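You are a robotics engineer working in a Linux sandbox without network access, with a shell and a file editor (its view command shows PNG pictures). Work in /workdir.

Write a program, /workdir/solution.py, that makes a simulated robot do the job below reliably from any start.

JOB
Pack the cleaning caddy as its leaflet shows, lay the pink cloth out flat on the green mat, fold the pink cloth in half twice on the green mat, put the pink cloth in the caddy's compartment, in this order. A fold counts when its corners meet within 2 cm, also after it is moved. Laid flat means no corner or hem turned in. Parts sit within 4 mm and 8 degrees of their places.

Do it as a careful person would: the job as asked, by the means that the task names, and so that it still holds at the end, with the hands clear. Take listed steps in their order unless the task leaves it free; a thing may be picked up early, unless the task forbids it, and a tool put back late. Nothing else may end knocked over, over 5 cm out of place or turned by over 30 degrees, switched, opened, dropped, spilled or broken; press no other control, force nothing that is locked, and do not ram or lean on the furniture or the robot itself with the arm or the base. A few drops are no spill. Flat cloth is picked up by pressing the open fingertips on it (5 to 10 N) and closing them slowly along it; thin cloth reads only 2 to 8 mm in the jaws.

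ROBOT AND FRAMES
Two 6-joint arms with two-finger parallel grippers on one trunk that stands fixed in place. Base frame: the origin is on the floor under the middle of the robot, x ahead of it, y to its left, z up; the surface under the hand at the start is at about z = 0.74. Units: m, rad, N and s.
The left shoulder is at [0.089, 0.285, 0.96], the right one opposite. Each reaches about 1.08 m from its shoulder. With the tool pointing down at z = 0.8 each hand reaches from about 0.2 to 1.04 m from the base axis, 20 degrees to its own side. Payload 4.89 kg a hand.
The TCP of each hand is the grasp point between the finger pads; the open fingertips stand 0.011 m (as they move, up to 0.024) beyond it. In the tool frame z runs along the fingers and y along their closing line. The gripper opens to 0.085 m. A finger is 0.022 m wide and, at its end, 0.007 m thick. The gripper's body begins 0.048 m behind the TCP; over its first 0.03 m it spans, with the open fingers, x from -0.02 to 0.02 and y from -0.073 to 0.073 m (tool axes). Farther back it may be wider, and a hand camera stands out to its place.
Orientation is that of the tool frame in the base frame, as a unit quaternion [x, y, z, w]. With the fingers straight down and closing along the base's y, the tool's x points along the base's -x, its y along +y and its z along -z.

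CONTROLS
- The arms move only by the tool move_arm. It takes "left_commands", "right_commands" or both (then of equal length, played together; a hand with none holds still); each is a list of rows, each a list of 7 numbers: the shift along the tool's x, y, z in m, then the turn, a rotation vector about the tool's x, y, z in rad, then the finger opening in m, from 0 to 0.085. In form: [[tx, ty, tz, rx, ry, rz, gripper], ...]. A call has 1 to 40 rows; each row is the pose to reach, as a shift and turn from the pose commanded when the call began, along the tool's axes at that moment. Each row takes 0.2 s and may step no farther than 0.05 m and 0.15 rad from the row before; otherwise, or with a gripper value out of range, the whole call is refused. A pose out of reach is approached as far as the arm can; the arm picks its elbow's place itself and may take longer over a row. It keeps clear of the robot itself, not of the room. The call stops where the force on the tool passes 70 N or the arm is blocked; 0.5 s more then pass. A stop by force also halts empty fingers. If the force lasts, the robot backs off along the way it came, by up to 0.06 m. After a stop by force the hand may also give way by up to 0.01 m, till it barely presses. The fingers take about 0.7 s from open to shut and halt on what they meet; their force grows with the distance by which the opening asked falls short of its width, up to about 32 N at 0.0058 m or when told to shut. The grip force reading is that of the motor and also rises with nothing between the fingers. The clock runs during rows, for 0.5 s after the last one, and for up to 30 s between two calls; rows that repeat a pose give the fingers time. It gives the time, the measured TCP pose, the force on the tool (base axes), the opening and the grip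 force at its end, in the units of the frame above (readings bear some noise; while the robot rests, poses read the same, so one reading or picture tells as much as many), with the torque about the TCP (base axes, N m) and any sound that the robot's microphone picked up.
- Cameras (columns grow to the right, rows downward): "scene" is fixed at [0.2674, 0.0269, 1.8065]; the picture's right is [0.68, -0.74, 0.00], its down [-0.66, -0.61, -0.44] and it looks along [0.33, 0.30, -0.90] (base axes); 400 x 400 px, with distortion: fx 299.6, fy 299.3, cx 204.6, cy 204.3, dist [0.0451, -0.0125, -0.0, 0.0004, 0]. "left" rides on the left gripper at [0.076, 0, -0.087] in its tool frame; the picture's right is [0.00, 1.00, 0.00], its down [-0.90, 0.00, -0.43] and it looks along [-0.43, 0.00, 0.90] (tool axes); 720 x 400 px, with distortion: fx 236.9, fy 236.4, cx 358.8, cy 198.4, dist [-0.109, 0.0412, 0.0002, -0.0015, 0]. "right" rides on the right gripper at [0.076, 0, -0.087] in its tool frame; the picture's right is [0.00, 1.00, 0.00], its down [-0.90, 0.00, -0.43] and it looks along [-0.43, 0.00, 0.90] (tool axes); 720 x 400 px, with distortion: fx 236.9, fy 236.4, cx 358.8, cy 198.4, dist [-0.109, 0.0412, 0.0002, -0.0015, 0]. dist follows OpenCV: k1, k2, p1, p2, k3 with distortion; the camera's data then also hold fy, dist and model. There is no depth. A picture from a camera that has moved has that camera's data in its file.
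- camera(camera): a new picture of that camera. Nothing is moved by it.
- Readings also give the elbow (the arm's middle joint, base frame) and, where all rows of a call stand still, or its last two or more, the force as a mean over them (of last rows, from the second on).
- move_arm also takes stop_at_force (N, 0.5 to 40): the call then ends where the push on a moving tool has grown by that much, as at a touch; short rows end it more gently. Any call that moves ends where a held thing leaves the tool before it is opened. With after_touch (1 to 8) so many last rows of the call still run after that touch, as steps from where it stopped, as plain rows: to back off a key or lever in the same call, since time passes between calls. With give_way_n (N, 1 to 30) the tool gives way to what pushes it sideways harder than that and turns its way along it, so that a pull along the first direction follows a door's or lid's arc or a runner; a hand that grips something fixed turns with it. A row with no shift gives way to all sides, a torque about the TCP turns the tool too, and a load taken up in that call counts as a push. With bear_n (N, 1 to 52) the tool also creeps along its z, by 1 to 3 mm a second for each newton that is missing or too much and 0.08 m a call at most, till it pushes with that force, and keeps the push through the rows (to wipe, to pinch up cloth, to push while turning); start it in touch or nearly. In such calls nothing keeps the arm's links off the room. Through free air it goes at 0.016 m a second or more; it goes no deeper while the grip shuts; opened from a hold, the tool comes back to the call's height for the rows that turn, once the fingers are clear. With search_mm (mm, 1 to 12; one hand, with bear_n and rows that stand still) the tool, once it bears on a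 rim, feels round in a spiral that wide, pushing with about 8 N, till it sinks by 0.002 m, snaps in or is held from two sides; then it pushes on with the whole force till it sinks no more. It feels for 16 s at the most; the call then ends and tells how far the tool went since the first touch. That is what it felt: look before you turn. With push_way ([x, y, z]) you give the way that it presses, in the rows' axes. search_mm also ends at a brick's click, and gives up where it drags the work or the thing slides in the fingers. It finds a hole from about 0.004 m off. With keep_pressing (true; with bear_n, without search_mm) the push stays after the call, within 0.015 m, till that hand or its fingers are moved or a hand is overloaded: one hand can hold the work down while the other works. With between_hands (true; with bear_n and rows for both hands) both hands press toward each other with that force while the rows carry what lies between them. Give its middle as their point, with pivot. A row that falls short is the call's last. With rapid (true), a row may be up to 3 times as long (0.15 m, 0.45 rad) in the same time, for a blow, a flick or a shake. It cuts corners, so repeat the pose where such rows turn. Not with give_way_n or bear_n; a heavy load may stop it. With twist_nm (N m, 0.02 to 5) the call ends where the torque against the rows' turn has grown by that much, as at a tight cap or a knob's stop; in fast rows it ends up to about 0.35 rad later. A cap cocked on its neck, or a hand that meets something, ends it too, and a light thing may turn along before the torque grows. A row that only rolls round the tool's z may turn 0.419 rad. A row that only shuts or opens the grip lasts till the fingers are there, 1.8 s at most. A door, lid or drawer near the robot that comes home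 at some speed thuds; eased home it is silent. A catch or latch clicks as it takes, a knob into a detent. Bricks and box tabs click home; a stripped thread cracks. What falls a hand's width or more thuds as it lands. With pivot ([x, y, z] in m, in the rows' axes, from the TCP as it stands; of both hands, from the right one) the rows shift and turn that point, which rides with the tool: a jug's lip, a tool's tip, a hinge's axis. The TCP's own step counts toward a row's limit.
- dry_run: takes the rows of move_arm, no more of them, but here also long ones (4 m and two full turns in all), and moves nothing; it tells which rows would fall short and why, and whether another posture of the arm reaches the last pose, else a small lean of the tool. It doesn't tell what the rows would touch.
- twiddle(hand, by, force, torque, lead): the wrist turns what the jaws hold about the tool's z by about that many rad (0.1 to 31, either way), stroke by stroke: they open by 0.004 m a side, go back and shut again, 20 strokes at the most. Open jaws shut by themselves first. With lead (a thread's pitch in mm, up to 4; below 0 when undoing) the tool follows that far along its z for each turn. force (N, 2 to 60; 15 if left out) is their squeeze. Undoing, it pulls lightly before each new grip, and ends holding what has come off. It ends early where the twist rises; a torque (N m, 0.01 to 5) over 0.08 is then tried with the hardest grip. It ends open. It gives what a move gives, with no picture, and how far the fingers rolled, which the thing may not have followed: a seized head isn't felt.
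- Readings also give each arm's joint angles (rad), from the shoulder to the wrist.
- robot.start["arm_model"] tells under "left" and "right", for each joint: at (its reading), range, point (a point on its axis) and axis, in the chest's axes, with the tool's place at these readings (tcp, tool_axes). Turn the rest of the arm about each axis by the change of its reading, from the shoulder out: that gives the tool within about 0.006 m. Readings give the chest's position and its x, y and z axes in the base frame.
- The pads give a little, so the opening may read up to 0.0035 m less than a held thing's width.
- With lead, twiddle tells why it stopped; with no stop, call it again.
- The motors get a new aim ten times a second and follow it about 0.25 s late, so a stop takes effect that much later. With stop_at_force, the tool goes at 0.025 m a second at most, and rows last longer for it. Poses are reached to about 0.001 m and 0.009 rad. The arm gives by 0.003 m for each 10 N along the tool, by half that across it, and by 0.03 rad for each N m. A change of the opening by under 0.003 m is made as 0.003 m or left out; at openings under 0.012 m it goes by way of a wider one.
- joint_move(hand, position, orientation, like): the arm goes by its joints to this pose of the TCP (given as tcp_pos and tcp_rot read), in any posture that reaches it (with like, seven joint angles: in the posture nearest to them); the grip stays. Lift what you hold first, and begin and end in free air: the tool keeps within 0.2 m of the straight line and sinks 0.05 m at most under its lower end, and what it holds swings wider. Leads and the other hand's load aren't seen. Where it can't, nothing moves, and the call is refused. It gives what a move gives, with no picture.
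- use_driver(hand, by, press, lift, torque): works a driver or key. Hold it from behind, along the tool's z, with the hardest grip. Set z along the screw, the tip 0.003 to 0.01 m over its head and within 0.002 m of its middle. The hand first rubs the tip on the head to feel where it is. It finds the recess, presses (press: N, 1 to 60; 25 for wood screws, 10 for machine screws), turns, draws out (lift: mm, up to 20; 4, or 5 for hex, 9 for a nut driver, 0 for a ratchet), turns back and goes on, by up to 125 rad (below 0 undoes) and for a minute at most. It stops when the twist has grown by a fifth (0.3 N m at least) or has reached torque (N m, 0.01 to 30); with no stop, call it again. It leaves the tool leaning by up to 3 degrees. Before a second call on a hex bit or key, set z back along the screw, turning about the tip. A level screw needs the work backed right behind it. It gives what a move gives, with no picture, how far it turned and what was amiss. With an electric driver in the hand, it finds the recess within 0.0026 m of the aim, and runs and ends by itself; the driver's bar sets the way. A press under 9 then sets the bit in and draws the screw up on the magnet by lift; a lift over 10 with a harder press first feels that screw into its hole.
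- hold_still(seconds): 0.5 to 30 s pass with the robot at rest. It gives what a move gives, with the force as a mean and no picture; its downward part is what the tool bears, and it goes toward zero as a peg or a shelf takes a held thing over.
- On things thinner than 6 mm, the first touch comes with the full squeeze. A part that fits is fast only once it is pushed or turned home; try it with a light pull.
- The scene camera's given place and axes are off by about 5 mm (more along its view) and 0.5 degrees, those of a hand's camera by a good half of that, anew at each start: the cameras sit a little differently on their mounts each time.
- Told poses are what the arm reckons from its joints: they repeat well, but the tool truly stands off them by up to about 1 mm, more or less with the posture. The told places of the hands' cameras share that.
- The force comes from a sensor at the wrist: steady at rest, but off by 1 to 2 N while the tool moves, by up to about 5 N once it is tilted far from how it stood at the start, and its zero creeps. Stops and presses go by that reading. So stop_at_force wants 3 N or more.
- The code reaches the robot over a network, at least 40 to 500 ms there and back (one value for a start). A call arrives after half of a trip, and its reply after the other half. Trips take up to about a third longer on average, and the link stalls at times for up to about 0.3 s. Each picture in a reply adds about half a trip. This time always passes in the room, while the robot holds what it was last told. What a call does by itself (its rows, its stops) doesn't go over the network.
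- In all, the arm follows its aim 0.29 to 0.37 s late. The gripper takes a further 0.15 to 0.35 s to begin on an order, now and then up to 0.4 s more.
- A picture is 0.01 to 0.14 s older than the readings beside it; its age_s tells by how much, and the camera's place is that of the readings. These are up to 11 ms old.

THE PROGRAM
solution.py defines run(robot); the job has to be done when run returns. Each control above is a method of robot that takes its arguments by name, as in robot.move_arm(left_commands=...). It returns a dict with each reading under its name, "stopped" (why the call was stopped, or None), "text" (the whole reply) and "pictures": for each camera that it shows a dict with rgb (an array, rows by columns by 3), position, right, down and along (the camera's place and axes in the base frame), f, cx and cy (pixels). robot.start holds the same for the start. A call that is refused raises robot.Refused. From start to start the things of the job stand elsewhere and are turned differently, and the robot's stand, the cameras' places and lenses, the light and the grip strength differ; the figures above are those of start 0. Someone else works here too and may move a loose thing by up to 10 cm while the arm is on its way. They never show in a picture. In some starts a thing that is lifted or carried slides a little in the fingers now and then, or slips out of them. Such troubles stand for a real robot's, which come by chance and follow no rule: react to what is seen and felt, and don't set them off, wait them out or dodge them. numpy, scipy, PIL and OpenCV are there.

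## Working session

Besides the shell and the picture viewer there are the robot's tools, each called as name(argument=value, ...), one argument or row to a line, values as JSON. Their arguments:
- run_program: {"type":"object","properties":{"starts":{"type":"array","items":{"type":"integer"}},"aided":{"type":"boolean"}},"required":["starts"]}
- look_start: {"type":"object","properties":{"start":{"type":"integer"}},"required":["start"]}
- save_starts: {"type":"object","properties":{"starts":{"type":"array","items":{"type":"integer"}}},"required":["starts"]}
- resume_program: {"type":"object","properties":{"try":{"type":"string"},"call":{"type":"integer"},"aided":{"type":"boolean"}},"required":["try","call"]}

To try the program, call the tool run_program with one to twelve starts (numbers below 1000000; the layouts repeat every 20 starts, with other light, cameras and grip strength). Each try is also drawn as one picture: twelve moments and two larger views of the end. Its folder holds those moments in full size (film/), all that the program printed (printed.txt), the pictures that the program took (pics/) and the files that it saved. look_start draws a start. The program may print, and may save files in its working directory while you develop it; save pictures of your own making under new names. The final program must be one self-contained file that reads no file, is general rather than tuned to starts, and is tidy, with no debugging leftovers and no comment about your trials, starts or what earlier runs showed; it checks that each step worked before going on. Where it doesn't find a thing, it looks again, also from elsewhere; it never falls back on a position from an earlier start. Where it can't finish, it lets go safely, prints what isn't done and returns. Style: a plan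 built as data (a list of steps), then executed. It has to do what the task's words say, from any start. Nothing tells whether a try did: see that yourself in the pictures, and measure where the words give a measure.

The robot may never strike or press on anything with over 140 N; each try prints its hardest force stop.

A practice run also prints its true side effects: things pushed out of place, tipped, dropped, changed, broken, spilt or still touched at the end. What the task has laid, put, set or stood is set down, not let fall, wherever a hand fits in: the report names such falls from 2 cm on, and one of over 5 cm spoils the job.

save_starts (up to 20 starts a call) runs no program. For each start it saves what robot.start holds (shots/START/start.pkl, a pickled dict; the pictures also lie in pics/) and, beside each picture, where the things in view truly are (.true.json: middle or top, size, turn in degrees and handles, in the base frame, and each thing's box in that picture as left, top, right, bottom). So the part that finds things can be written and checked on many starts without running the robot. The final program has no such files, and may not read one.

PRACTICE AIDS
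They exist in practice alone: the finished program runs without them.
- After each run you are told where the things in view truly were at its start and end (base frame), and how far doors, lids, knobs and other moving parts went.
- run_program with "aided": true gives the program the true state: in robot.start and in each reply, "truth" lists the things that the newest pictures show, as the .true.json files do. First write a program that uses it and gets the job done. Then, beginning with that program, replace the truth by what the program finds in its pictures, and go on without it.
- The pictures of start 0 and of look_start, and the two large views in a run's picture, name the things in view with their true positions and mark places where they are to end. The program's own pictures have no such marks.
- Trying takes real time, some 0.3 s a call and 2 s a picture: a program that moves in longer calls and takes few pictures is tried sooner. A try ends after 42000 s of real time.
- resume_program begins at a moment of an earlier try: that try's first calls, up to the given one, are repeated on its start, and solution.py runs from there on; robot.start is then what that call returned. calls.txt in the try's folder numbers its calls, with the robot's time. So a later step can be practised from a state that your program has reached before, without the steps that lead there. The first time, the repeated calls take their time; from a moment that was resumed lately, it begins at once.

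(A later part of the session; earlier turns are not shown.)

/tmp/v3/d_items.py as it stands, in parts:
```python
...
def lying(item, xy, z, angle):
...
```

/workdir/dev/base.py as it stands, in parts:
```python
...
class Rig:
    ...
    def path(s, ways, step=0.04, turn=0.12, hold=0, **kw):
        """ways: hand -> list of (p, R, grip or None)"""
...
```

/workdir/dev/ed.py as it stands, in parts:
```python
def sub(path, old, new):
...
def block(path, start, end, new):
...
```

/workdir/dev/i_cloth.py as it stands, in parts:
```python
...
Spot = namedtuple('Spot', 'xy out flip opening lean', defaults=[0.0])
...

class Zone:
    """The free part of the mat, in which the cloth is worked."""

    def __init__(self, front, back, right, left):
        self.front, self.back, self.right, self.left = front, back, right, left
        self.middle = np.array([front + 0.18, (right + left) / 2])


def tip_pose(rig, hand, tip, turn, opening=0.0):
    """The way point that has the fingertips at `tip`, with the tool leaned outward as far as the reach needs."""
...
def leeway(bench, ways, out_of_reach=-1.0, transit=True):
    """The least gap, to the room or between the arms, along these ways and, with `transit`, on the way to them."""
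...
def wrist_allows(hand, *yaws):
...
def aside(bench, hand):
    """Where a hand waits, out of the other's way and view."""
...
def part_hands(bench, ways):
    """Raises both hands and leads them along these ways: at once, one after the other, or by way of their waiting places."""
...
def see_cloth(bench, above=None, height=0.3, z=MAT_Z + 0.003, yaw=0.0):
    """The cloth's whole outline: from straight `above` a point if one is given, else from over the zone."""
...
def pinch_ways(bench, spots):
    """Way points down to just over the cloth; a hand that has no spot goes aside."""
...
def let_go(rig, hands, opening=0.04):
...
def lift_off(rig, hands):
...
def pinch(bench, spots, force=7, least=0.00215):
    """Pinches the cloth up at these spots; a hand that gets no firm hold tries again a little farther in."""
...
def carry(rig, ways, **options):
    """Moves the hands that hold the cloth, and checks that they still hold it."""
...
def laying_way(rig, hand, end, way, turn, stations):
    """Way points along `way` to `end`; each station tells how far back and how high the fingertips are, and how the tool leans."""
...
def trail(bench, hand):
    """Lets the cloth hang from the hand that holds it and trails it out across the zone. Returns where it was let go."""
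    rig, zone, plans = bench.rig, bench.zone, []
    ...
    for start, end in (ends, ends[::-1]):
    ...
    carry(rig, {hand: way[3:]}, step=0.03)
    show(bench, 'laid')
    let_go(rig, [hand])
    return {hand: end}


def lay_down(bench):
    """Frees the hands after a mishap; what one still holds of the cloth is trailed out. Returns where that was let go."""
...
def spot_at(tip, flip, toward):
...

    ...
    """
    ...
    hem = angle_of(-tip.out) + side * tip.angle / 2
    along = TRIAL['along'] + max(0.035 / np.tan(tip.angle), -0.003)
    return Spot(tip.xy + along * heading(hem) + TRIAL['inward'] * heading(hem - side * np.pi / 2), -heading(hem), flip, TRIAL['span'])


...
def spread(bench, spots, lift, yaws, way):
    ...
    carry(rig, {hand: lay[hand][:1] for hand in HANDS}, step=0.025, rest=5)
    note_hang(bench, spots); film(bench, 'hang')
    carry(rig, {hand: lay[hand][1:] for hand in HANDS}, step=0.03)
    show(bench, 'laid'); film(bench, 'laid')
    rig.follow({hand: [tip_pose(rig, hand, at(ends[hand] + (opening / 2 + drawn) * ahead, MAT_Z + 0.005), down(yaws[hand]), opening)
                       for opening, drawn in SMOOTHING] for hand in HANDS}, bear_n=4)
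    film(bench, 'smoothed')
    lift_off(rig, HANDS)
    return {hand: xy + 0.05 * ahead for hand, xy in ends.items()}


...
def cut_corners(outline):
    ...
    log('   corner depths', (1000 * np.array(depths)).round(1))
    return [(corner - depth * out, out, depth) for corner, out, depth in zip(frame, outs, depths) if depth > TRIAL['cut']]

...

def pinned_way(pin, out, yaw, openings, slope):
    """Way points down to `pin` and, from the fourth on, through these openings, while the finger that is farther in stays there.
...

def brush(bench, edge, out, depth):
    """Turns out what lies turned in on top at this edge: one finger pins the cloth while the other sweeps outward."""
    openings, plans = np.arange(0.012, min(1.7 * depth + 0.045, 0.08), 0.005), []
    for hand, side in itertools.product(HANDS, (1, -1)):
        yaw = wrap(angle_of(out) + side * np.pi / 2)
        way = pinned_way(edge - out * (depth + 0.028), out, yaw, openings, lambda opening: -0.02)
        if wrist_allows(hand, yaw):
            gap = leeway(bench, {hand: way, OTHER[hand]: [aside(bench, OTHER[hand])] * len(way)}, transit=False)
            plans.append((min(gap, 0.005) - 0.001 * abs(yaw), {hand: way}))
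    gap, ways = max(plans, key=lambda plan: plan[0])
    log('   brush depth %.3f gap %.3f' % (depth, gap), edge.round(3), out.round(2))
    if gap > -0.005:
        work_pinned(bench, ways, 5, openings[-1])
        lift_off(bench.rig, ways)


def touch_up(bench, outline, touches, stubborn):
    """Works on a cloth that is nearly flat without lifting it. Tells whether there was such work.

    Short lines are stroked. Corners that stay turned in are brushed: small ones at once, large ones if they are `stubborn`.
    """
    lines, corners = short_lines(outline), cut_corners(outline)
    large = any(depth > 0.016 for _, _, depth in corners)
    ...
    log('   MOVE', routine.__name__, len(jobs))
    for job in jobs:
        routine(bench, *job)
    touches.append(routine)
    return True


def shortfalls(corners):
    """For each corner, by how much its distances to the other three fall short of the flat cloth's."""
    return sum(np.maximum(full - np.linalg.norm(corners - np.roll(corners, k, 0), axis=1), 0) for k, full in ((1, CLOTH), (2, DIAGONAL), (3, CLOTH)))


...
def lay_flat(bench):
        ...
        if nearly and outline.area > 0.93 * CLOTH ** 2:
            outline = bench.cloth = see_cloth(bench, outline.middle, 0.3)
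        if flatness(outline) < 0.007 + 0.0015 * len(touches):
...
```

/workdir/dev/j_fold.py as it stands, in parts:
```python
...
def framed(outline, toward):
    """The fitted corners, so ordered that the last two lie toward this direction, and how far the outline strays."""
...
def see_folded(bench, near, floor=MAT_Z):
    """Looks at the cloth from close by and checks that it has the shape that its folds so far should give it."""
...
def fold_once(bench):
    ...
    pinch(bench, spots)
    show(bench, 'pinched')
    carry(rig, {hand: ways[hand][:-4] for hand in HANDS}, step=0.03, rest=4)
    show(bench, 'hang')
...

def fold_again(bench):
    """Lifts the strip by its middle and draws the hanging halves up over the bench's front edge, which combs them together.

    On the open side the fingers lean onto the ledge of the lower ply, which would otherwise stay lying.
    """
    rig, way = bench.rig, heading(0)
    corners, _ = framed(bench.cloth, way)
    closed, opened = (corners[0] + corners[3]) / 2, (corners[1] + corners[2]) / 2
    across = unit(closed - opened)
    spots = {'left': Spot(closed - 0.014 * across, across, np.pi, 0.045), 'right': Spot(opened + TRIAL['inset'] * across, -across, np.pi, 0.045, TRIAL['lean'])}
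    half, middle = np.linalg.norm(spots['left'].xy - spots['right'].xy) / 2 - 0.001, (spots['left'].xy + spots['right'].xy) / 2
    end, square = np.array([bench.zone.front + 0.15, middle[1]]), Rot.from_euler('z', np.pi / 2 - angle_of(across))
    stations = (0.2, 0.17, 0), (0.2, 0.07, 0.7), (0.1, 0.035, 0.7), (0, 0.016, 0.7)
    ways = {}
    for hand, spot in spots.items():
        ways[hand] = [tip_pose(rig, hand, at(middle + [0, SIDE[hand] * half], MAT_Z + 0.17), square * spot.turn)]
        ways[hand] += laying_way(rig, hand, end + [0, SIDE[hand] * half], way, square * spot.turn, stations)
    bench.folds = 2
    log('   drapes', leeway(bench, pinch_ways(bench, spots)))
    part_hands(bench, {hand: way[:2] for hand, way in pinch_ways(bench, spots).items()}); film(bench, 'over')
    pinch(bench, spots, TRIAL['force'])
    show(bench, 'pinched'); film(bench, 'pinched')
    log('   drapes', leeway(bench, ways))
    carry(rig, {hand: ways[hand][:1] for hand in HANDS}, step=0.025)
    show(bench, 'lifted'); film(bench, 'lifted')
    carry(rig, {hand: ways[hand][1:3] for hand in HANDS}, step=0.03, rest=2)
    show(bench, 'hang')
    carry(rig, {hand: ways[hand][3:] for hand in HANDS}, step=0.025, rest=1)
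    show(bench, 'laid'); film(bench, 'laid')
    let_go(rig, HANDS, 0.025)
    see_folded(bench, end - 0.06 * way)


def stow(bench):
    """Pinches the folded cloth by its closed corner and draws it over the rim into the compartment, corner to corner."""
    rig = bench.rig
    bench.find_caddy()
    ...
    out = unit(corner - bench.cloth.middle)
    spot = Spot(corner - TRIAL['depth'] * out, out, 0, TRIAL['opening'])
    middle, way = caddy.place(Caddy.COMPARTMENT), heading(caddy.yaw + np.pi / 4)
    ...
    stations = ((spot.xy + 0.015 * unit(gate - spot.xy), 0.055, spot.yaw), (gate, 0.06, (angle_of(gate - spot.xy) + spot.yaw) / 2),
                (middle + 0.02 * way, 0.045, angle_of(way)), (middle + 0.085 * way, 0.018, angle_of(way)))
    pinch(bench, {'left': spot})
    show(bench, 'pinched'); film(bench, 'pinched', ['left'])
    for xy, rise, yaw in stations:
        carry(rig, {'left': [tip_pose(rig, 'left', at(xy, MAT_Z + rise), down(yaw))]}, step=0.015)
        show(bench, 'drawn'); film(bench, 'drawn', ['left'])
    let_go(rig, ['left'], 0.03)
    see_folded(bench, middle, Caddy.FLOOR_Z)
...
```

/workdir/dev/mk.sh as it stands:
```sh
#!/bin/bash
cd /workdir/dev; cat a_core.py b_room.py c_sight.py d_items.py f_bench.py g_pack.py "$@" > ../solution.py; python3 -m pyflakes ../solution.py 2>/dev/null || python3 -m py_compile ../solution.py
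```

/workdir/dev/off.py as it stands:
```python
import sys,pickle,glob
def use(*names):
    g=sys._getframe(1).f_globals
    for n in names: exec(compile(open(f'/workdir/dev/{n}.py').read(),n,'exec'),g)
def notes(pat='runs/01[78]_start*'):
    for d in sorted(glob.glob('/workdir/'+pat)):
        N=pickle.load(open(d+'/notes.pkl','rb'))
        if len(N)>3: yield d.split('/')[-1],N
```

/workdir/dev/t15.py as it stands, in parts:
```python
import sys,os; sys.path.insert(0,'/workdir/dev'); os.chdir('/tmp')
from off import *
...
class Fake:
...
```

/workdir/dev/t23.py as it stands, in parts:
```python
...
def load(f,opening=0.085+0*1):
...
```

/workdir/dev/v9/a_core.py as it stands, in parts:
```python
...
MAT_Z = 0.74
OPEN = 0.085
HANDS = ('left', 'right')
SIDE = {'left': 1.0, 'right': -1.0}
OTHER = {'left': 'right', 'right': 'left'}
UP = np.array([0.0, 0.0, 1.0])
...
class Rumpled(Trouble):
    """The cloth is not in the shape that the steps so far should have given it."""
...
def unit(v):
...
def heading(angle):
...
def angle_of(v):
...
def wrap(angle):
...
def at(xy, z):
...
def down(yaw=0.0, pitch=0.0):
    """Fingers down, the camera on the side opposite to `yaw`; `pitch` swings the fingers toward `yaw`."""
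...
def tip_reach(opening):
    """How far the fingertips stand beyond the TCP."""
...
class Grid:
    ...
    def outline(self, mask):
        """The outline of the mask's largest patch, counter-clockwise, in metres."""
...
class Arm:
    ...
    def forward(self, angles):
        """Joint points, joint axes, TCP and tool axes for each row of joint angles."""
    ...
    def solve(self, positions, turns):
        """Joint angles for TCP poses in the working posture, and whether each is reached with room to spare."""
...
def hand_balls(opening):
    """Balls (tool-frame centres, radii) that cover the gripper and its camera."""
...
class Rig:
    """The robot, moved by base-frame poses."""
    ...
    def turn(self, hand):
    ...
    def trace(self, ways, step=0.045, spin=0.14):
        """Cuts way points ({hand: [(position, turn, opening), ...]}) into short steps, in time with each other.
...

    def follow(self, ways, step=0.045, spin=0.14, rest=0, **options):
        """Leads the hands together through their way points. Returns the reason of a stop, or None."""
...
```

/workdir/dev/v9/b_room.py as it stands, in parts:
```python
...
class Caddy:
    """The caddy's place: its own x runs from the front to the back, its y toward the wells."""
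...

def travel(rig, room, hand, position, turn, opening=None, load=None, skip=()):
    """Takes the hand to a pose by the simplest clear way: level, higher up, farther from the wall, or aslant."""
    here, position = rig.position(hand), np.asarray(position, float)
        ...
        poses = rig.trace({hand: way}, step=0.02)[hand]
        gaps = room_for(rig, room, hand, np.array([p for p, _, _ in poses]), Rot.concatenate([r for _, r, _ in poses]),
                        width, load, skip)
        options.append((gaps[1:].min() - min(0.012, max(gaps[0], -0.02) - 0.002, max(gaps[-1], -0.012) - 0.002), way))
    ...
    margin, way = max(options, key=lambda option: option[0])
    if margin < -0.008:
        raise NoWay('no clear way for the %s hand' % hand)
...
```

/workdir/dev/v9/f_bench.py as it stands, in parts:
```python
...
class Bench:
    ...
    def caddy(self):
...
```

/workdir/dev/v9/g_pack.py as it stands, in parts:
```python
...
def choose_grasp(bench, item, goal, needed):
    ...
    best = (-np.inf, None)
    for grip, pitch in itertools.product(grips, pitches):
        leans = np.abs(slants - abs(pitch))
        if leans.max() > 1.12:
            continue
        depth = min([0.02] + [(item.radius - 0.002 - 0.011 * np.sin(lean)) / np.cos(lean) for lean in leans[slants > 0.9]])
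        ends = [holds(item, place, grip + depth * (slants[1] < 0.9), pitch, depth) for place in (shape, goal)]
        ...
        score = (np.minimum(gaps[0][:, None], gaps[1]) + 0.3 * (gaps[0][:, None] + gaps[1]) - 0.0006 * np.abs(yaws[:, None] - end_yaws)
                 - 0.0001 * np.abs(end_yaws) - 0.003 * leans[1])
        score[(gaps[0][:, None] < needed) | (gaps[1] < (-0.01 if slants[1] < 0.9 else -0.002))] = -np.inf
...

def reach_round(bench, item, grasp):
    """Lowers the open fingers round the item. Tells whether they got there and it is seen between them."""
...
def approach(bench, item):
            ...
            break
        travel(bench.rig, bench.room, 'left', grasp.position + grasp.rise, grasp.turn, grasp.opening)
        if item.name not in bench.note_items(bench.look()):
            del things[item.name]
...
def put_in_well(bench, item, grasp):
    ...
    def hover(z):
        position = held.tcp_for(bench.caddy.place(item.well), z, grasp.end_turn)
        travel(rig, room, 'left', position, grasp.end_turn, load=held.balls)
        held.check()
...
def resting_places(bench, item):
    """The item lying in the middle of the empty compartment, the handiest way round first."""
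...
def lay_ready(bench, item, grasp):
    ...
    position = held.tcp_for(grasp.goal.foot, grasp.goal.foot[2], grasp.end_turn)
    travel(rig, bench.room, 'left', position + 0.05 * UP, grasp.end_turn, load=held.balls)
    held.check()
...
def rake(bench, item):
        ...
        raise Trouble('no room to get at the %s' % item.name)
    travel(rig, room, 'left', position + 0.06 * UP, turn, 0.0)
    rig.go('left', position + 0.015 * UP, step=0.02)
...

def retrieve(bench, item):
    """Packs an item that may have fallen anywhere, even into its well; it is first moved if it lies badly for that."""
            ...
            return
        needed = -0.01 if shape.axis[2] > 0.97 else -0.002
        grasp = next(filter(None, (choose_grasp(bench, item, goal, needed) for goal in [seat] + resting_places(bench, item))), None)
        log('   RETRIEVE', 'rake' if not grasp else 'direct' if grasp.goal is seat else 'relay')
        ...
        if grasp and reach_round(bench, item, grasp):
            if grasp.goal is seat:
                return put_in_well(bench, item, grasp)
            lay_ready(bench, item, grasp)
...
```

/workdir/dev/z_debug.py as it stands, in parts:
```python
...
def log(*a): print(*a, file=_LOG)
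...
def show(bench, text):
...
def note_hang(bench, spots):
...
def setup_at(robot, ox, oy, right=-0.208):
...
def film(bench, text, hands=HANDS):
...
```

```bash
cd /workdir; cp -r dev/*.py /tmp/ 2>/dev/null; mkdir -p dev/v10; cp dev/[a-k]_*.py dev/z_debug.py dev/v10/; cat > dev/r13.py <<'EOF'

def run(robot):
    import pickle
    rig = Rig(robot); rng = np.random.default_rng(0); out = []
    t0 = time.time()
    while len(out) < 260 and time.time() - t0 < 420:
        p = np.array([rng.uniform(0.38, 0.8), rng.uniform(0.1, 0.62), rng.uniform(0.78, 1.05)])
        lean = rng.uniform(0.3, 1.15); turn = Rot.from_rotvec(lean * at(heading(rng.uniform(-np.pi, np.pi)), 0)) * down(rng.uniform(-2.6, 2.6))
        angles, ok = rig.arms['left'].solve(p, turn)
        if not ok[0]: continue
        way = rig.trace({'left': [(p, turn, None)]}, step=0.05, spin=0.15)['left']
        if not rig.arms['left'].solve(np.array([w[0] for w in way]), Rot.concatenate([w[1] for w in way]))[1].all(): continue
        o, b = way[0][0], way[0][1].inv()
        rows = [[*b.apply(q - o), *(b * r).as_rotvec(), g] for q, r, g in way[1:]]
        if len(rows) > 40: continue
        try: r = robot.dry_run(left_commands=np.array(rows).tolist())
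        except robot.Refused as e: print('refused', e); continue
        if len(out) < 3: print({k: v for k, v in r.items() if k != 'pictures'})
        out.append(([(w[0], w[1].as_quat()) for w in way], r['text']))
    pickle.dump(out, open('dry.pkl', 'wb')); print(len(out), time.time() - t0)
EOF
dev/mk.sh h_outline.py i_cloth.py j_fold.py k_plan.py z_debug.py r13.py
```

```text
(no output)
```

run_program(
  starts=[0],
  aided=true,
)

```text
start 0: the program ran to its end; ended at 83 s after 260 calls; force stops 0; side effects: none; picture: runs/047_start0/film.png
truly, at the start (base frame, m): alcohol bottle middle [0.468, 0.598, 0.789], turned -179.0 degrees; contact cleaner can middle [0.588, 0.187, 0.792], turned 20.0 degrees; swab tube middle [0.496, 0.525, 0.785], turned 4.0 degrees; flux pen middle [0.533, 0.389, 0.799], turned -90.0 degrees; grease pot middle [0.545, 0.267, 0.765], turned 113.0 degrees; solder tube middle [0.561, 0.494, 0.783], turned -114.0 degrees; pink cloth middle [0.78, 0.014, 0.76], its own corners [[0.758, -0.008, 0.741], [0.719, 0.051, 0.759], [0.707, 0.01, 0.761], [0.876, -0.089, 0.741]], 24% lying open; caddy's compartment top [0.71, 0.373, 0.745], turned 90.0 degrees; direction contact pad middle [0.523, -0.25, 0.75], turned -90.0 degrees; cleaning caddy middle [0.71, 0.435, 0.755], turned -90.0 degrees; menu key middle [0.773, -0.215, 0.747], turned -90.0 degrees; direction key middle [0.713, -0.265, 0.747], turned -90.0 degrees; front shell middle [0.613, -0.315, 0.752], turned -90.0 degrees; button contact pad middle [0.523, -0.325, 0.75], turned -90.0 degrees; menu key middle [0.773, -0.265, 0.747], turned -90.0 degrees
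truly, at the end (base frame, m): alcohol bottle middle [0.468, 0.598, 0.789], turned -179.0 degrees; contact cleaner can middle [0.588, 0.187, 0.792], turned 20.0 degrees; swab tube middle [0.496, 0.525, 0.785], turned 4.0 degrees; flux pen middle [0.533, 0.389, 0.799], turned -90.0 degrees; grease pot middle [0.545, 0.267, 0.765], turned 113.0 degrees; solder tube middle [0.561, 0.494, 0.783], turned -114.0 degrees; pink cloth middle [0.78, 0.014, 0.76], its own corners [[0.758, -0.008, 0.741], [0.719, 0.051, 0.759], [0.707, 0.01, 0.761], [0.876, -0.089, 0.741]], 24% lying open; caddy's compartment top [0.71, 0.373, 0.745], turned 90.0 degrees; direction contact pad middle [0.523, -0.25, 0.75], turned -90.0 degrees; cleaning caddy middle [0.71, 0.435, 0.755], turned -90.0 degrees; menu key middle [0.773, -0.215, 0.747], turned -90.0 degrees; direction key middle [0.713, -0.265, 0.747], turned -90.0 degrees; front shell middle [0.613, -0.315, 0.752], turned -90.0 degrees; button contact pad middle [0.523, -0.325, 0.75], turned -90.0 degrees; menu key middle [0.773, -0.265, 0.747], turned -90.0 degrees
.773, -0.265, 0.747], 'size': [0.015, 0.01, 0.014], 'yaw': -90.0, 'tilt': 0, 'foot_top_z': [0.74, 0.754]}]}
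{'stopped': None, 'text': 'every row is in reach', 'every row is in reach': '', 'truth': [{'name': 'alcohol bottle', 'centre': [0.468, 0.598, 0.789], 'size': [0.034, 0.034, 0.098], 'yaw': -179.0, 'tilt': 0, 'foot_top_z': [0.74, 0.838]}, {'name': 'contact cleaner can', 'centre': [0.588, 0.187, 0.792], 'size': [0.038, 0.038, 0.104], 'yaw': 20.0, 'tilt': 0, 'foot_top_z': [0.74, 0.844]}, {'name': 'swab tube', 'centre': [0.496, 0.525, 0.785], 'size': [0.032, 0.032, 0.09], 'yaw': 4.0, 'tilt': 0, 'foot_top_z': [0.74, 0.83]}, {'name': 'flux pen', 'centre': [0.533, 0.389, 0.799], 'size': [0.017, 0.017, 0.118], 'yaw': -90.0, 'tilt': 0, 'foot_top_z': [0.74, 0.858]}, {'name': 'grease pot', 'centre': [0.545, 0.267, 0.765], 'size': [0.044, 0.044, 0.05], 'yaw': 113.0, 'tilt': 0, 'foot_top_z': [0.74, 0.79]}, {'name': 'solder tube', 'centre': [0.561, 0.494, 0.783], 'size': [0.023, 0.023, 0.086], 'yaw': -114.0, 'tilt': 0, 'foot_top_z': [0.74, 0.826]}, {'name': 'pink cloth', 'centre': [0.78, 0.014, 0.76], 'corners': [[0.706, -0.011, 0.755], [0.876, -0.089, 0.741], [0.892, -0.041, 0.764], [0.747, 0.102, 0.746]], 'top_z': 0.809, 'own_corners': [[0.758, -0.008, 0.741], [0.719, 0.051, 0.759], [0.707, 0.01, 0.761], [0.876, -0.089, 0.741]], 'lies_open': 0.24}, {'name': "caddy's compartment", 'top': [0.71, 0.373, 0.745], 'size': [0.198, 0.198], 'yaw': 90.0}, {'name': 'direction contact pad', 'centre': [0.523, -0.25, 0.75], 'size': [0.038, 0.046, 0.004], 'yaw': -90.0, 'tilt': 0, 'foot_top_z': [0.748, 0.752]}, {'name': 'cleaning caddy', 'centre': [0.71, 0.435, 0.755], 'size': [0.33, 0.206, 0.03], 'yaw': -90.0, 'tilt': 0, 'foot_top_z': [0.74, 0.77]}, {'name': 'menu key', 'centre': [0.773, -0.215, 0.747], 'size': [0.015, 0.01, 0.014], 'yaw': -90.0, 'tilt': 0, 'foot_top_z': [0.74, 0.754]}, {'name': 'direction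 key', 'centre': [0.713, -0.265, 0.747], 'size': [0.03, 0.03, 0.015], 'yaw': -90.0, 'tilt': 0, 'foot_top_z': [0.74, 0.755]}, {'name': 'front shell', 'centre': [0.613, -0.315, 0.752], 'size': [0.168, 0.058, 0.023], 'yaw': -90.0, 'tilt': 0, 'foot_top_z': [0.74, 0.763]}, {'name': 'button contact pad', 'centre': [0.523, -0.325, 0.75], 'size': [0.038, 0.046, 0.004], 'yaw': -90.0, 'tilt': 0, 'foot_top_z': [0.748, 0.752]}, {'name': 'menu key', 'centre': [0.773, -0.265, 0.747], 'size': [0.015, 0.01, 0.014], 'yaw': -90.0, 'tilt': 0, 'foot_top_z': [0.74, 0.754]}]}
260 291.0274040699005
```

```bash
cd /workdir; cat > dev/t34.py <<'EOF'
import sys; sys.path.insert(0,'/workdir/dev')
import t15; from t15 import *
import pickle, re
out=pickle.load(open('/workdir/runs/047_start0/dry.pkl','rb'))
bench=setup_at(Fake([0.5,0.3,1.1]),0,0); rig=bench.rig; arm=rig.arms['left']
own,radii=hand_balls(OPEN)
rows=[]
for way,text in out:
    P=np.array([w[0] for w in way]); R=Rot.from_quat([w[1] for w in way])
    ang,ok=arm.solve(P,R); c=P[:,None]+own@np.swapaxes(R.as_matrix(),-1,-2)
    pts=arm.forward(ang)[0]
    fore=np.stack([pts[:,2]+t*(pts[:,3]-pts[:,2]) for t in np.linspace(0,1,12)],1)
    upper=np.stack([pts[:,1]+t*(pts[:,2]-pts[:,1]) for t in np.linspace(0,1,12)],1)
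    g=(np.linalg.norm(c[:,:,None]-fore[:,None],axis=-1)-radii[:,None]).min((1,2))
    u=(np.linalg.norm(c[:,:,None]-upper[:,None],axis=-1)-radii[:,None]).min((1,2))
    m=re.search(r'row (\d+)',text); k=int(m.group(1)) if m else -1
    rows.append((g[k] if m else g.min(),u[k] if m else u.min(),ang[k].round(2),text[:150]))
for r in sorted(rows,key=lambda r:r[0]):
    if r[0]<0.075 or 'every' not in r[3]: print('%.3f %.3f'%r[:2],r[2],r[3])
EOF
python3 dev/t34.py; cat dev/t15.py
```

```text
0.039 0.291 [ 0.02  0.32  2.43  3.25  2.56 -0.74] every row is in reach
0.045 0.362 [ 0.13  0.85  1.92  3.31  2.48 -0.69] every row is in reach
0.051 0.364 [-0.14  0.49  1.83  1.79  2.53 -0.25] every row is in reach
0.054 0.253 [ 0.53  0.15  2.54  3.37  2.47 -1.16] every row is in reach
0.058 0.364 [ 0.26  0.8   1.46  1.77  2.38 -0.52] every row is in reach
0.064 0.309 [0.67 0.02 2.3  2.37 2.58 2.28] every row is in reach
0.068 0.330 [0.54 0.69 1.9  2.9  2.51 2.6 ] every row is in reach
0.068 0.329 [0.33 0.3  2.32 2.4  2.56 0.73] left hand would fall short: row 11 (row 11: the arm would meet the robot's body; short by 0.005 m and 0.017 rad; no clear posture reaches the last pos
0.068 0.359 [ 0.27  0.71  1.99  3.29  2.26 -0.83] every row is in reach
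0.071 0.364 [ 0.07  0.38  1.77  2.29  2.3  -1.1 ] every row is in reach
0.072 0.216 [ 0.63  1.    2.3   4.36  2.11 -2.08] every row is in reach
0.072 0.450 [ 0.34  0.67  1.53  1.83  2.27 -1.05] left hand would fall short: row 16, 17 (row 16: the arm would meet the other arm; short by 0.01 m and 0.052 rad; no clear posture reaches the last pos
0.072 0.335 [-0.17  0.33  1.81  1.28  2.37 -1.22] every row is in reach
0.073 0.364 [0.26 0.69 1.11 1.27 2.62 1.89] every row is in reach
0.075 0.297 [ 0.3   0.3   2.31  3.48  2.19 -1.8 ] every row is in reach
0.091 0.408 [ 0.37  0.52  1.56  1.71  2.26 -0.14] left hand would fall short: row 12, 13, 14, 15, 16 (row 12: the arm would meet the other arm; short by 0.016 m and 0.07 rad; no clear posture reaches 
0.094 0.366 [ 0.51  0.21  1.65  1.33  2.03 -0.8 ] left hand would fall short: row 14, 15, 16, 17 (row 14: the arm would meet the other arm; short by 0.016 m and 0.122 rad; no clear posture reaches the
0.096 0.455 [0.37 0.45 1.45 1.83 2.28 0.6 ] left hand would fall short: row 8, 9, 10, 11 (row 8: the arm would meet the other arm; short by 0.011 m and 0.035 rad; no clear posture reaches the la
0.101 0.375 [ 0.35  0.81  1.41  1.29  2.17 -0.15] left hand would fall short: row 14, 15 (row 14: the arm would meet the other arm; short by 0.013 m and 0.052 rad; no clear posture reaches the last po
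0.102 0.395 [0.35 0.67 1.82 3.   2.23 1.4 ] left hand would fall short: row 13 (row 13: the arm would meet the other arm; short by 0.017 m and 0.07 rad; no clear posture reaches the last pose fr
0.105 0.422 [ 0.38  0.55  1.49  1.51  2.05 -1.34] left hand would fall short: row 17, 18, 19 (row 17: the arm would meet the other arm; short by 0.013 m and 0.105 rad; no clear posture reaches the las
0.107 0.387 [0.55 0.29 1.84 1.67 2.14 1.22] left hand would fall short: row 10, 11 (row 10: the arm would meet the other arm; short by 0.018 m and 0.07 rad; no clear posture reaches the last pos
0.110 0.451 [ 0.37  0.63  1.42  1.61  1.93 -1.16] left hand would fall short: row 14, 15, 16, 17 (row 14: the arm would meet the other arm; short by 0.013 m and 0.07 rad; no clear posture reaches the 
0.115 0.351 [ 0.42  0.92  1.    0.94  1.94 -1.36] left hand would fall short: row 19, 20 (row 19: the arm would meet the other arm; short by 0.013 m and 0.087 rad; no clear posture reaches the last po
0.116 0.448 [0.37 0.51 1.63 2.05 1.92 0.01] left hand would fall short: row 7 (row 7: the arm would meet the other arm; short by 0.022 m and 0.035 rad; no clear posture reaches the last pose fro
0.116 0.365 [0.52 0.21 1.66 1.36 1.91 0.63] left hand would fall short: row 6 (row 6: the arm would meet the other arm; short by 0.013 m and 0.035 rad; no clear posture reaches the last pose fro
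0.118 0.460 [0.39 0.57 1.55 2.04 1.86 0.96] left hand would fall short: row 7 (row 7: the arm would meet the other arm; short by 0.042 m and 0.07 rad; no clear posture reaches the last pose from
0.121 0.360 [ 0.37  0.45  1.55  1.29  1.75 -0.27] left hand would fall short: row 10, 11, 12, 13 (row 10: the arm would meet the other arm; short by 0.012 m and 0.052 rad; no clear posture reaches the
0.122 0.379 [ 0.46  0.34  1.7   1.55  1.68 -0.57] left hand would fall short: row 11 (row 11: the arm would meet the other arm; short by 0.024 m and 0.087 rad; no clear posture reaches the last pose f
import sys,os; sys.path.insert(0,'/workdir/dev'); os.chdir('/tmp')
from off import *
use('a_core','b_room','c_sight','d_items','f_bench','g_pack','h_outline','i_cloth','j_fold','z_debug')
log=lambda *a: print(*a) if any(k in str(a[0]) for k in ('CHOICE','lanes','leeway','no way')) else None
class Fake:
    def __init__(s,tcp):
        s.start={'arm_model':MODEL,'chest position':[0,0,0.96],'chest axes':np.eye(3),'left_tcp_pos':tcp,'left_tcp_rot':[0,1,0,0],'right_tcp_pos':[0.4369,-0.279,1.06],'right_tcp_rot':[0,1,0,0],'left_grip_width':0.085,'right_grip_width':0.085}; s.n=0; s.truth={}
    def move_arm(s,**kw):
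        r=dict(s.start); r['stopped']=None
        for h in HANDS:
            if h+'_commands' in kw:
                rows=np.array(kw[h+'_commands']); assert len(rows)<=40
                if kw.get('stop_at_force')==4: rows=rows[:8]; r['stopped']='force'
                d=np.diff(np.r_[np.zeros((1,3)),rows[:,:3]],axis=0); assert np.linalg.norm(d,axis=1).max()<=(0.15 if kw.get('rapid') else 0.05)
                Rr=Rot.from_quat(r[h+'_tcp_rot']); r[h+'_tcp_pos']=np.array(r[h+'_tcp_pos'])+Rr.apply(rows[-1,:3]); r[h+'_tcp_rot']=(Rr*Rot.from_rotvec(rows[-1,3:6])).as_quat(); r[h+'_grip_width']=max(rows[-1,6],0.0035)
        s.start=r; return r
def setup(r):
    rig=Rig(Fake(r['tcp'])); bench=Bench(rig); z=r['zone']; bench.corner=np.array([z['front'],z['left']+0.357]); bench.room=Room(bench.corner[1]+0.021,z['front']+float(os.environ.get('BACK',0.39))); bench.room.things['caddy']=Caddy((z['front']+0.253,z['left']+0.165),0)
    for item in ITEMS: bench.room.things[item.name]=bench.seat_of(item)
    bench.zone=Zone(z['front'],bench.room.boards_x,z['right'],z['left']); rig.robot.truth={'pink cloth':r['truth']}
    bench.view=View(r['pic'],r['tcp'],Rot.from_quat(r['quat']),r['width']); return bench
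if __name__=='__main__':
  for a in sys.argv[1:]:
    d,ks=a.split(':'); R=pickle.load(open(glob.glob('/workdir/runs/*'+d+'/cloth.pkl')[-1],'rb'))
    for k in ks.split(','):
        r=R[int(k)]; bench=setup(r); o=spot_cloth(bench.view); record(bench,o)
        t=time.time(); routine,plan,held=next_move(bench,o,[],False,False); print(d,k,'front %.2f'%bench.zone.front,routine.__name__,{h:round(float(b),2) for h,b in held.items()},round(time.time()-t,1),'s')
        try: routine(bench,*plan)
        except Trouble as e: print(e)
```

```bash
cd /workdir/dev; cat > /tmp/e1.py <<'EOF'
import sys; sys.path.insert(0,'/workdir/dev')
from ed import sub, block
# --- guard against the arm meeting itself
sub('a_core.py', '''    def follow(self, ways,''', '''    def meets_itself(self, hand, way):
        """Whether the robot reckons that the arm would meet its body along this way; only a leaning tool is at risk."""
        (origin, start, _), *poses = self.trace({hand: way})[hand]
        if all(turn.apply(UP)[2] < -0.9 for _, turn, _ in poses):
            return False
        rows = [[*start.inv().apply(p - origin), *(start.inv() * r).as_rotvec(), g] for p, r, g in poses[::-1 - len(poses) // 40][::-1]]
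        return "robot's body" in self.robot.dry_run(**{hand + '_commands': np.array(rows).tolist()})['text']

    def follow(self, ways,''')
sub('b_room.py', '''def travel(rig, room, hand, position, turn, opening=None, load=None, skip=()):
    """Takes the hand to a pose by the simplest clear way: level, higher up, farther from the wall, or aslant."""''',
'''def travel(rig, room, hand, position, turn, opening=None, load=None, sink=0.0):
    """Takes the hand to a pose by the simplest clear way: level, higher up, farther from the wall, or aslant.

    The arm must also be able to `sink` so far from there.
    """''')
sub('b_room.py', '''Rot.concatenate([r for _, r, _ in poses]),
                        width, load, skip)''', '''Rot.concatenate([r for _, r, _ in poses]), width, load)''')
sub('b_room.py', '''    if margin < -0.008:''', '''    if margin < -0.008 or rig.meets_itself(hand, way + [(position - sink * UP, None, None)]):''')
sub('g_pack.py', '''    for grip, pitch in itertools.product(grips, pitches):
''', '''    for deepest, grip, pitch in itertools.product((0.02, 0.007) if slants[0] > 0.3 else (0.02,), grips, pitches):
''')
sub('g_pack.py', "depth = min([0.02] + [", "depth = min([deepest] + [")
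sub('g_pack.py', "- 0.0001 * np.abs(end_yaws) - 0.003 * leans[1])", "- 0.0001 * np.abs(end_yaws) - 0.003 * leans[1] - 0.6 * (0.02 - deepest))")
sub('g_pack.py', '''        travel(bench.rig, bench.room, 'left', grasp.position + grasp.rise, grasp.turn, grasp.opening)
        if item.name not in''', '''        hover_over(bench, grasp)
        if item.name not in''')
sub('g_pack.py', '''def reach_round(bench, item, grasp):''', '''def hover_over(bench, grasp):
    travel(bench.rig, bench.room, 'left', grasp.position + grasp.rise, grasp.turn, grasp.opening, sink=grasp.rise[2])


def reach_round(bench, item, grasp):''')
block('g_pack.py', "        needed = -0.01 if shape.axis[2] > 0.97 else -0.002\n", "            if grasp.goal is seat:\n", '''        grasp = hover_over_fallen(bench, item, [seat] + resting_places(bench, item))
        log('   RETRIEVE', 'rake' if not grasp else 'direct' if grasp.goal is seat else 'relay')
        if grasp and reach_round(bench, item, grasp):
''')
sub('g_pack.py', '''def retrieve(bench, item):''', '''def hover_over_fallen(bench, item, goals):
    """Takes the hand over the item, for the first of these goals that a grasp can serve. Returns that grasp, or None."""
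    needed = -0.01 if bench.room.things[item.name].axis[2] > 0.97 else -0.002
    for grasp in filter(None, (choose_grasp(bench, item, goal, needed) for goal in goals)):
        try:
            hover_over(bench, grasp)
        except NoWay:
            continue
        return grasp
    return None


def retrieve(bench, item):''')
sub('g_pack.py', "travel(rig, room, 'left', position + 0.06 * UP, turn, 0.0)", "travel(rig, room, 'left', position + 0.06 * UP, turn, 0.0, sink=0.06)")
sub('g_pack.py', "travel(rig, bench.room, 'left', position + 0.05 * UP, grasp.end_turn, load=held.balls)", "travel(rig, bench.room, 'left', position + 0.05 * UP, grasp.end_turn, load=held.balls, sink=0.05)")
sub('g_pack.py', "travel(rig, room, 'left', position, grasp.end_turn, load=held.balls)", "travel(rig, room, 'left', position, grasp.end_turn, load=held.balls, sink=z - Caddy.FLOOR_Z)")
EOF
cat ed.py; python3 /tmp/e1.py; grep -n "skip=" *.py | grep -v "^t\|^r\|^e" | cut -c1-170; sed -n '/^def hover_over_fallen/,/^def pack/p' g_pack.py
```

```text
def sub(path, old, new):
    s=open(path).read(); assert s.count(old)==1,(path,old,s.count(old)); open(path,'w').write(s.replace(old,new))
def block(path, start, end, new):
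    s=open(path).read(); i=s.index(start); j=s.index(end,i) if end else len(s); open(path,'w').write(s[:i]+new+s[j:])
b_room.py:49:    def clearance(self, centres, radii, skip=()):
b_room.py:69:def room_for(rig, room, hand, positions, turns, opening, load=None, skip=()):
g_pack.py:34:        gaps = [np.min([room_for(bench.rig, bench.room, 'left', positions + z * UP, turns, width, skip=[item.name])
g_pack.py:206:        gaps = np.min([room_for(rig, room, 'left', positions + shift, turns, 0.0, skip=[item.name])
def hover_over_fallen(bench, item, goals):
    """Takes the hand over the item, for the first of these goals that a grasp can serve. Returns that grasp, or None."""
    needed = -0.01 if bench.room.things[item.name].axis[2] > 0.97 else -0.002
    for grasp in filter(None, (choose_grasp(bench, item, goal, needed) for goal in goals)):
        try:
            hover_over(bench, grasp)
        except NoWay:
            continue
        return grasp
    return None


def retrieve(bench, item):
    """Packs an item that may have fallen anywhere, even into its well; it is first moved if it lies badly for that."""
    for _ in range(6):
        bench.find_caddy()
        bench.find_fallen(item)
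        shape, seat = bench.room.things[item.name], bench.seat_of(item)
        if shape.axis[2] > 0.97 and np.linalg.norm(shape.foot - seat.foot) < 0.006:
            return
        grasp = hover_over_fallen(bench, item, [seat] + resting_places(bench, item))
        log('   RETRIEVE', 'rake' if not grasp else 'direct' if grasp.goal is seat else 'relay')
        if grasp and reach_round(bench, item, grasp):
            if grasp.goal is seat:
                return put_in_well(bench, item, grasp)
            lay_ready(bench, item, grasp)
        elif abs(shape.axis[2]) < 0.9:
            rake(bench, item)
    raise Trouble('the %s cannot be gripped for its well' % item.name)


def pack(bench, item):
```

```bash
cd /workdir/dev; cat > /tmp/e2.py <<'EOF'
import sys,re; sys.path.insert(0,'/workdir/dev')
from ed import sub, block
sub('i_cloth.py', "along = TRIAL['along'] + max", "along = 0.018 + max")
sub('i_cloth.py', "TRIAL['inward'] * heading(hem - side * np.pi / 2), -heading(hem), flip, TRIAL['span'])", "0.028 * heading(hem - side * np.pi / 2), -heading(hem), flip, 0.04)")
sub('i_cloth.py', "if depth > TRIAL['cut']]", "if depth > 0.006]")
sub('i_cloth.py', "    note_hang(bench, spots); film(bench, 'hang')\n", "    note_hang(bench, spots)\n")
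sub('i_cloth.py', "    show(bench, 'laid'); film(bench, 'laid')\n", "    show(bench, 'laid')\n")
sub('i_cloth.py', "    film(bench, 'smoothed')\n", "")
block('i_cloth.py', "def pinned_way(", "def touch_up(", '''def brush(bench, edge, out, depth):
    """Turns out what lies turned in on top at this edge: one finger pins the cloth while the other sweeps outward."""
    rig, pin, plans = bench.rig, edge - out * (depth + 0.028), []
    openings = np.arange(0.012, min(1.7 * depth + 0.045, 0.08), 0.005)
    for hand, side in itertools.product(HANDS, (1, -1)):
        yaw = wrap(angle_of(out) + side * np.pi / 2)
        turn = Rot.from_rotvec(-0.02 * np.cross(UP, at(out, 0))) * down(yaw)
        way = [(at(pin + out * opening / 2, MAT_Z + rise) - turn.apply(UP) * tip_reach(opening), turn, opening)
               for rise, opening in [(0.1, openings[0]), (0.04, openings[0])] + [(0.009, opening) for opening in openings]]
        if wrist_allows(hand, yaw):
            gap = leeway(bench, {hand: way, OTHER[hand]: [aside(bench, OTHER[hand])] * len(way)}, transit=False)
            plans.append((min(gap, 0.005) - 0.001 * abs(yaw), hand, way))
    gap, hand, way = max(plans, key=lambda plan: plan[0])
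    log('   brush depth %.3f gap %.3f' % (depth, gap), edge.round(3), out.round(2))
    if gap > -0.005:
        part_hands(bench, {hand: way[:3], OTHER[hand]: [aside(bench, OTHER[hand])] * 3})
        rig.follow({hand: way[2:3] * 2 + [pose for pose in way[2:] + way[-1:] for _ in range(2)]}, bear_n=5)
        show(bench, 'worked')
        lift_off(rig, [hand])


''')
sub('i_cloth.py', '''    for job in jobs:
        routine(bench, *job)
    touches.append(routine)
''', '''    touches.append(routine)
    for job in jobs:
        try:
            routine(bench, *job)
        except Trouble as trouble:
            log('TROUBLE', trouble)
            lay_down(bench)
''')
sub('i_cloth.py', "see_cloth(bench, outline.middle, 0.3)", "see_cloth(bench, outline.middle + [0.015, 0], 0.34)")
sub('i_cloth.py', "class Zone:", "# How often the cloth is looked at and worked on before the step counts as failed.\nROUNDS = 16\n\n\nclass Zone:")
s=open('i_cloth.py').read().replace("]\n\n\n# How often","]\n\n# How often"); open('i_cloth.py','w').write(s)

block('j_fold.py', "def fold_again(bench):", "def stow(bench):", '''def fold_again(bench):
    """Lifts the strip by its middle and draws the hanging halves up over the bench's front edge, which combs them together.

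    On the open side the fingers lean onto the ledge of the lower ply, which would otherwise stay lying.
    """
    rig, way, ways = bench.rig, heading(0), {}
    corners, _ = framed(bench.cloth, way)
    closed, opened = (corners[0] + corners[3]) / 2, (corners[1] + corners[2]) / 2
    across = unit(closed - opened)
    spots = {'left': Spot(closed - 0.014 * across, across, np.pi, 0.045), 'right': Spot(opened + 0.015 * across, -across, np.pi, 0.045, 0.25)}
    half, middle = np.linalg.norm(spots['left'].xy - spots['right'].xy) / 2 - 0.001, (spots['left'].xy + spots['right'].xy) / 2
    end, square = np.array([bench.zone.front + 0.15, middle[1]]), Rot.from_euler('z', np.pi / 2 - angle_of(across))
    stations = (0.2, 0.17, 0), (0.2, 0.07, 0.7), (0.1, 0.035, 0.7), (0, 0.016, 0.7)
    for hand, spot in spots.items():
        ways[hand] = [tip_pose(rig, hand, at(middle + [0, SIDE[hand] * half], MAT_Z + 0.17), square * spot.turn)]
        ways[hand] += laying_way(rig, hand, end + [0, SIDE[hand] * half], way, square * spot.turn, stations)
    approach = pinch_ways(bench, spots)
    gap = leeway(bench, {hand: approach[hand] + ways[hand] for hand in HANDS}, transit=False)
    log('   drapes', gap)
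    if gap < -0.01:
        raise Rumpled('the middle of the strip is out of reach')
    bench.folds = 2
    part_hands(bench, {hand: approach[hand][:1] for hand in HANDS})
    pinch(bench, spots, 12)
    show(bench, 'pinched')
    carry(rig, {hand: ways[hand][:1] for hand in HANDS}, step=0.025)
    show(bench, 'lifted')
    carry(rig, {hand: ways[hand][1:3] for hand in HANDS}, step=0.03, rest=2)
    show(bench, 'hang')
    carry(rig, {hand: ways[hand][3:] for hand in HANDS}, step=0.025, rest=1)
    show(bench, 'laid')
    let_go(rig, HANDS, 0.025)
    see_folded(bench, end - 0.06 * way)


''')
sub('j_fold.py', "Spot(corner - TRIAL['depth'] * out, out, 0, TRIAL['opening'])", "Spot(corner - 0.02 * out, out, 0, 0.05)")
sub('j_fold.py', "(middle + 0.085 * way, 0.018, angle_of(way)))", "(middle + 0.085 * way - 0.008 * heading(caddy.yaw), 0.018, angle_of(way)))")
sub('j_fold.py', "    show(bench, 'pinched'); film(bench, 'pinched', ['left'])\n", "    show(bench, 'pinched')\n")
sub('j_fold.py', "        show(bench, 'drawn'); film(bench, 'drawn', ['left'])\n", "        show(bench, 'drawn')\n")
EOF
python3 /tmp/e2.py; cd ..; grep -h "folded?\|in caddy" runs/04[3-6]*/log.txt; echo; grep -h "folded?" runs/039*/log.txt | head -40; cat dev/t27.py; cat dev/f2.sh
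```

```text
   folded? sides [0.1494 0.3107 0.1653 0.3014] stray 0.0124
   folded? sides [0.1625 0.1487 0.155  0.1524] stray 0.0067
   folded? sides [0.1496 0.3041 0.1508 0.2993] stray 0.0029
   folded? sides [0.1508 0.154  0.1477 0.1515] stray 0.0033
   folded? sides [0.1522 0.3052 0.1489 0.3   ] stray 0.0041
   folded? sides [0.1513 0.152  0.1483 0.152 ] stray 0.0035
   folded? sides [0.151  0.1521 0.1484 0.1526] stray 0.0039
   folded? sides [0.1603 0.1548 0.138  0.1394] stray 0.0058
   in caddy [0.09131568 0.08283007] [0.00742155 0.00060559]
   folded? sides [0.1502 0.3042 0.1503 0.299 ] stray 0.0032
   folded? sides [0.1513 0.1521 0.1498 0.152 ] stray 0.0049
   folded? sides [0.1514 0.152  0.1493 0.152 ] stray 0.0046
   folded? sides [0.1559 0.1515 0.1332 0.1434] stray 0.0077
   in caddy [0.09533368 0.08214185] [0.01002941 0.00013165]

   folded? sides [0.1491 0.2959 0.1476 0.2939] stray 0.0041
   folded? sides [0.1432 0.1446 0.1498 0.144 ] stray 0.0028
   folded? sides [0.143  0.1452 0.15   0.145 ] stray 0.0032
   folded? sides [0.1467 0.1471 0.1444 0.1428] stray 0.0044
   folded? sides [0.1462 0.2927 0.1496 0.2961] stray 0.0057
   folded? sides [0.1471 0.1483 0.1484 0.1454] stray 0.0073
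   folded? sides [0.1476 0.1484 0.1483 0.1453] stray 0.0068
   folded? sides [0.15   0.1487 0.1427 0.1394] stray 0.0057
   folded? sides [0.1497 0.2907 0.1477 0.2977] stray 0.0037
   folded? sides [0.1459 0.146  0.148  0.1458] stray 0.0049
   folded? sides [0.1463 0.1448 0.1485 0.1466] stray 0.0041
   folded? sides [0.1494 0.1518 0.1428 0.1378] stray 0.0058
   folded? sides [0.1485 0.3    0.1471 0.2944] stray 0.0047
   folded? sides [0.1427 0.1477 0.1504 0.1464] stray 0.0049
   folded? sides [0.1423 0.1481 0.1506 0.1454] stray 0.0043
   folded? sides [0.1416 0.1562 0.1288 0.1366] stray 0.0178
   folded? sides [0.145  0.2919 0.149  0.2943] stray 0.0049
   folded? sides [0.1433 0.1502 0.1487 0.1466] stray 0.0034
   folded? sides [0.1424 0.1501 0.1496 0.1464] stray 0.0029
   folded? sides [0.1521 0.158  0.1331 0.1366] stray 0.0093
   folded? sides [0.1484 0.2939 0.1468 0.2978] stray 0.0050
   folded? sides [0.1462 0.1426 0.1455 0.1445] stray 0.0028
   folded? sides [0.1462 0.142  0.1451 0.1453] stray 0.0027
   folded? sides [0.1513 0.1482 0.1428 0.1412] stray 0.0060
   folded? sides [0.1496 0.2917 0.1435 0.2972] stray 0.0073
   folded? sides [0.1459 0.1471 0.1477 0.1494] stray 0.0056
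   folded? sides [0.1457 0.1471 0.148  0.15  ] stray 0.0056
   folded? sides [0.1525 0.1556 0.1297 0.1344] stray 0.0130
import sys; sys.path.insert(0,'/workdir/dev')
import t15; from t15 import *
out=[]
t15.log=lambda *a: out.append(' '.join(str(x) for x in a)) if any(k in str(a[0]) for k in ('drapes','part')) else None
for n in ('show','note_pinch','film','note_hang'): setattr(t15,n,lambda *a:None)
class O:
    def __init__(s,mid,hx,hy,yaw=0):
        s.c=np.array(mid)+(np.array([[-1,-1],[1,-1],[1,1],[-1,1]])*[hx,hy])@np.array([heading(yaw),heading(yaw+np.pi/2)]); s.middle=np.array(mid); s.line=s.c
    def frame(s): return s.c,0.0
    def corners(s): return s.c
for ox,oy in [(0,0),(-.05,-.05),(0,.05),(.1,.1),(.1,.05),(.05,.05),(-.05,.1),(-.1,-.05),(0,-.05),(-.1,.1),(-.05,0),(-.1,.05)]:
    f=Fake([0.5,0.1,1.1]); bench=setup_at(f,ox,oy); out.clear()
    bench.find_caddy=lambda *a: None
    bench.cloth=O(bench.zone.middle,0.148,0.148,0.1)
    def see(bench,above=None,height=0.3,z=0,yaw=0.0):
        turn=down(yaw,-0.15); tcp=at(above,MAT_Z+height)-turn.apply(CAMERA)
        part_hands(bench,{'left':[tip_pose(bench.rig,'left',tcp+turn.apply(UP)*tip_reach(OPEN),turn,OPEN)],'right':[aside(bench,'right')]})
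        return O(above,0.148/bench.folds,0.074)
    t15.see_cloth=see
    oc=t15.carry
    def carry2(rig,ways,**k):
        g=leeway(bench,ways)
        if g<0.003: out.append('carry %.3f'%g)
        oc(rig,ways,**k)
    t15.carry=carry2
    for st in (fold_once,fold_again,stow):
        out.append('|'+st.__name__)
        try: st(bench)
        except Trouble as e: out.append('TROUBLE %s'%e)
    t15.carry=oc
    print((ox,oy),' '.join(o.strip() for o in out))
#!/bin/bash
for n in "$@"; do d=$(ls -d /workdir/runs/${n}_*); echo "## $d"; grep -E "TRUE seen 2|TRIAL" $d/log.txt | cut -c1-200; awk '/^== fold_again/{p=1} p' $d/log.txt | grep -E "TRUE|bear_n|TROUBLE|STOP|folded|caddy" | grep -v "TRUE END" | cut -c1-200; done
```

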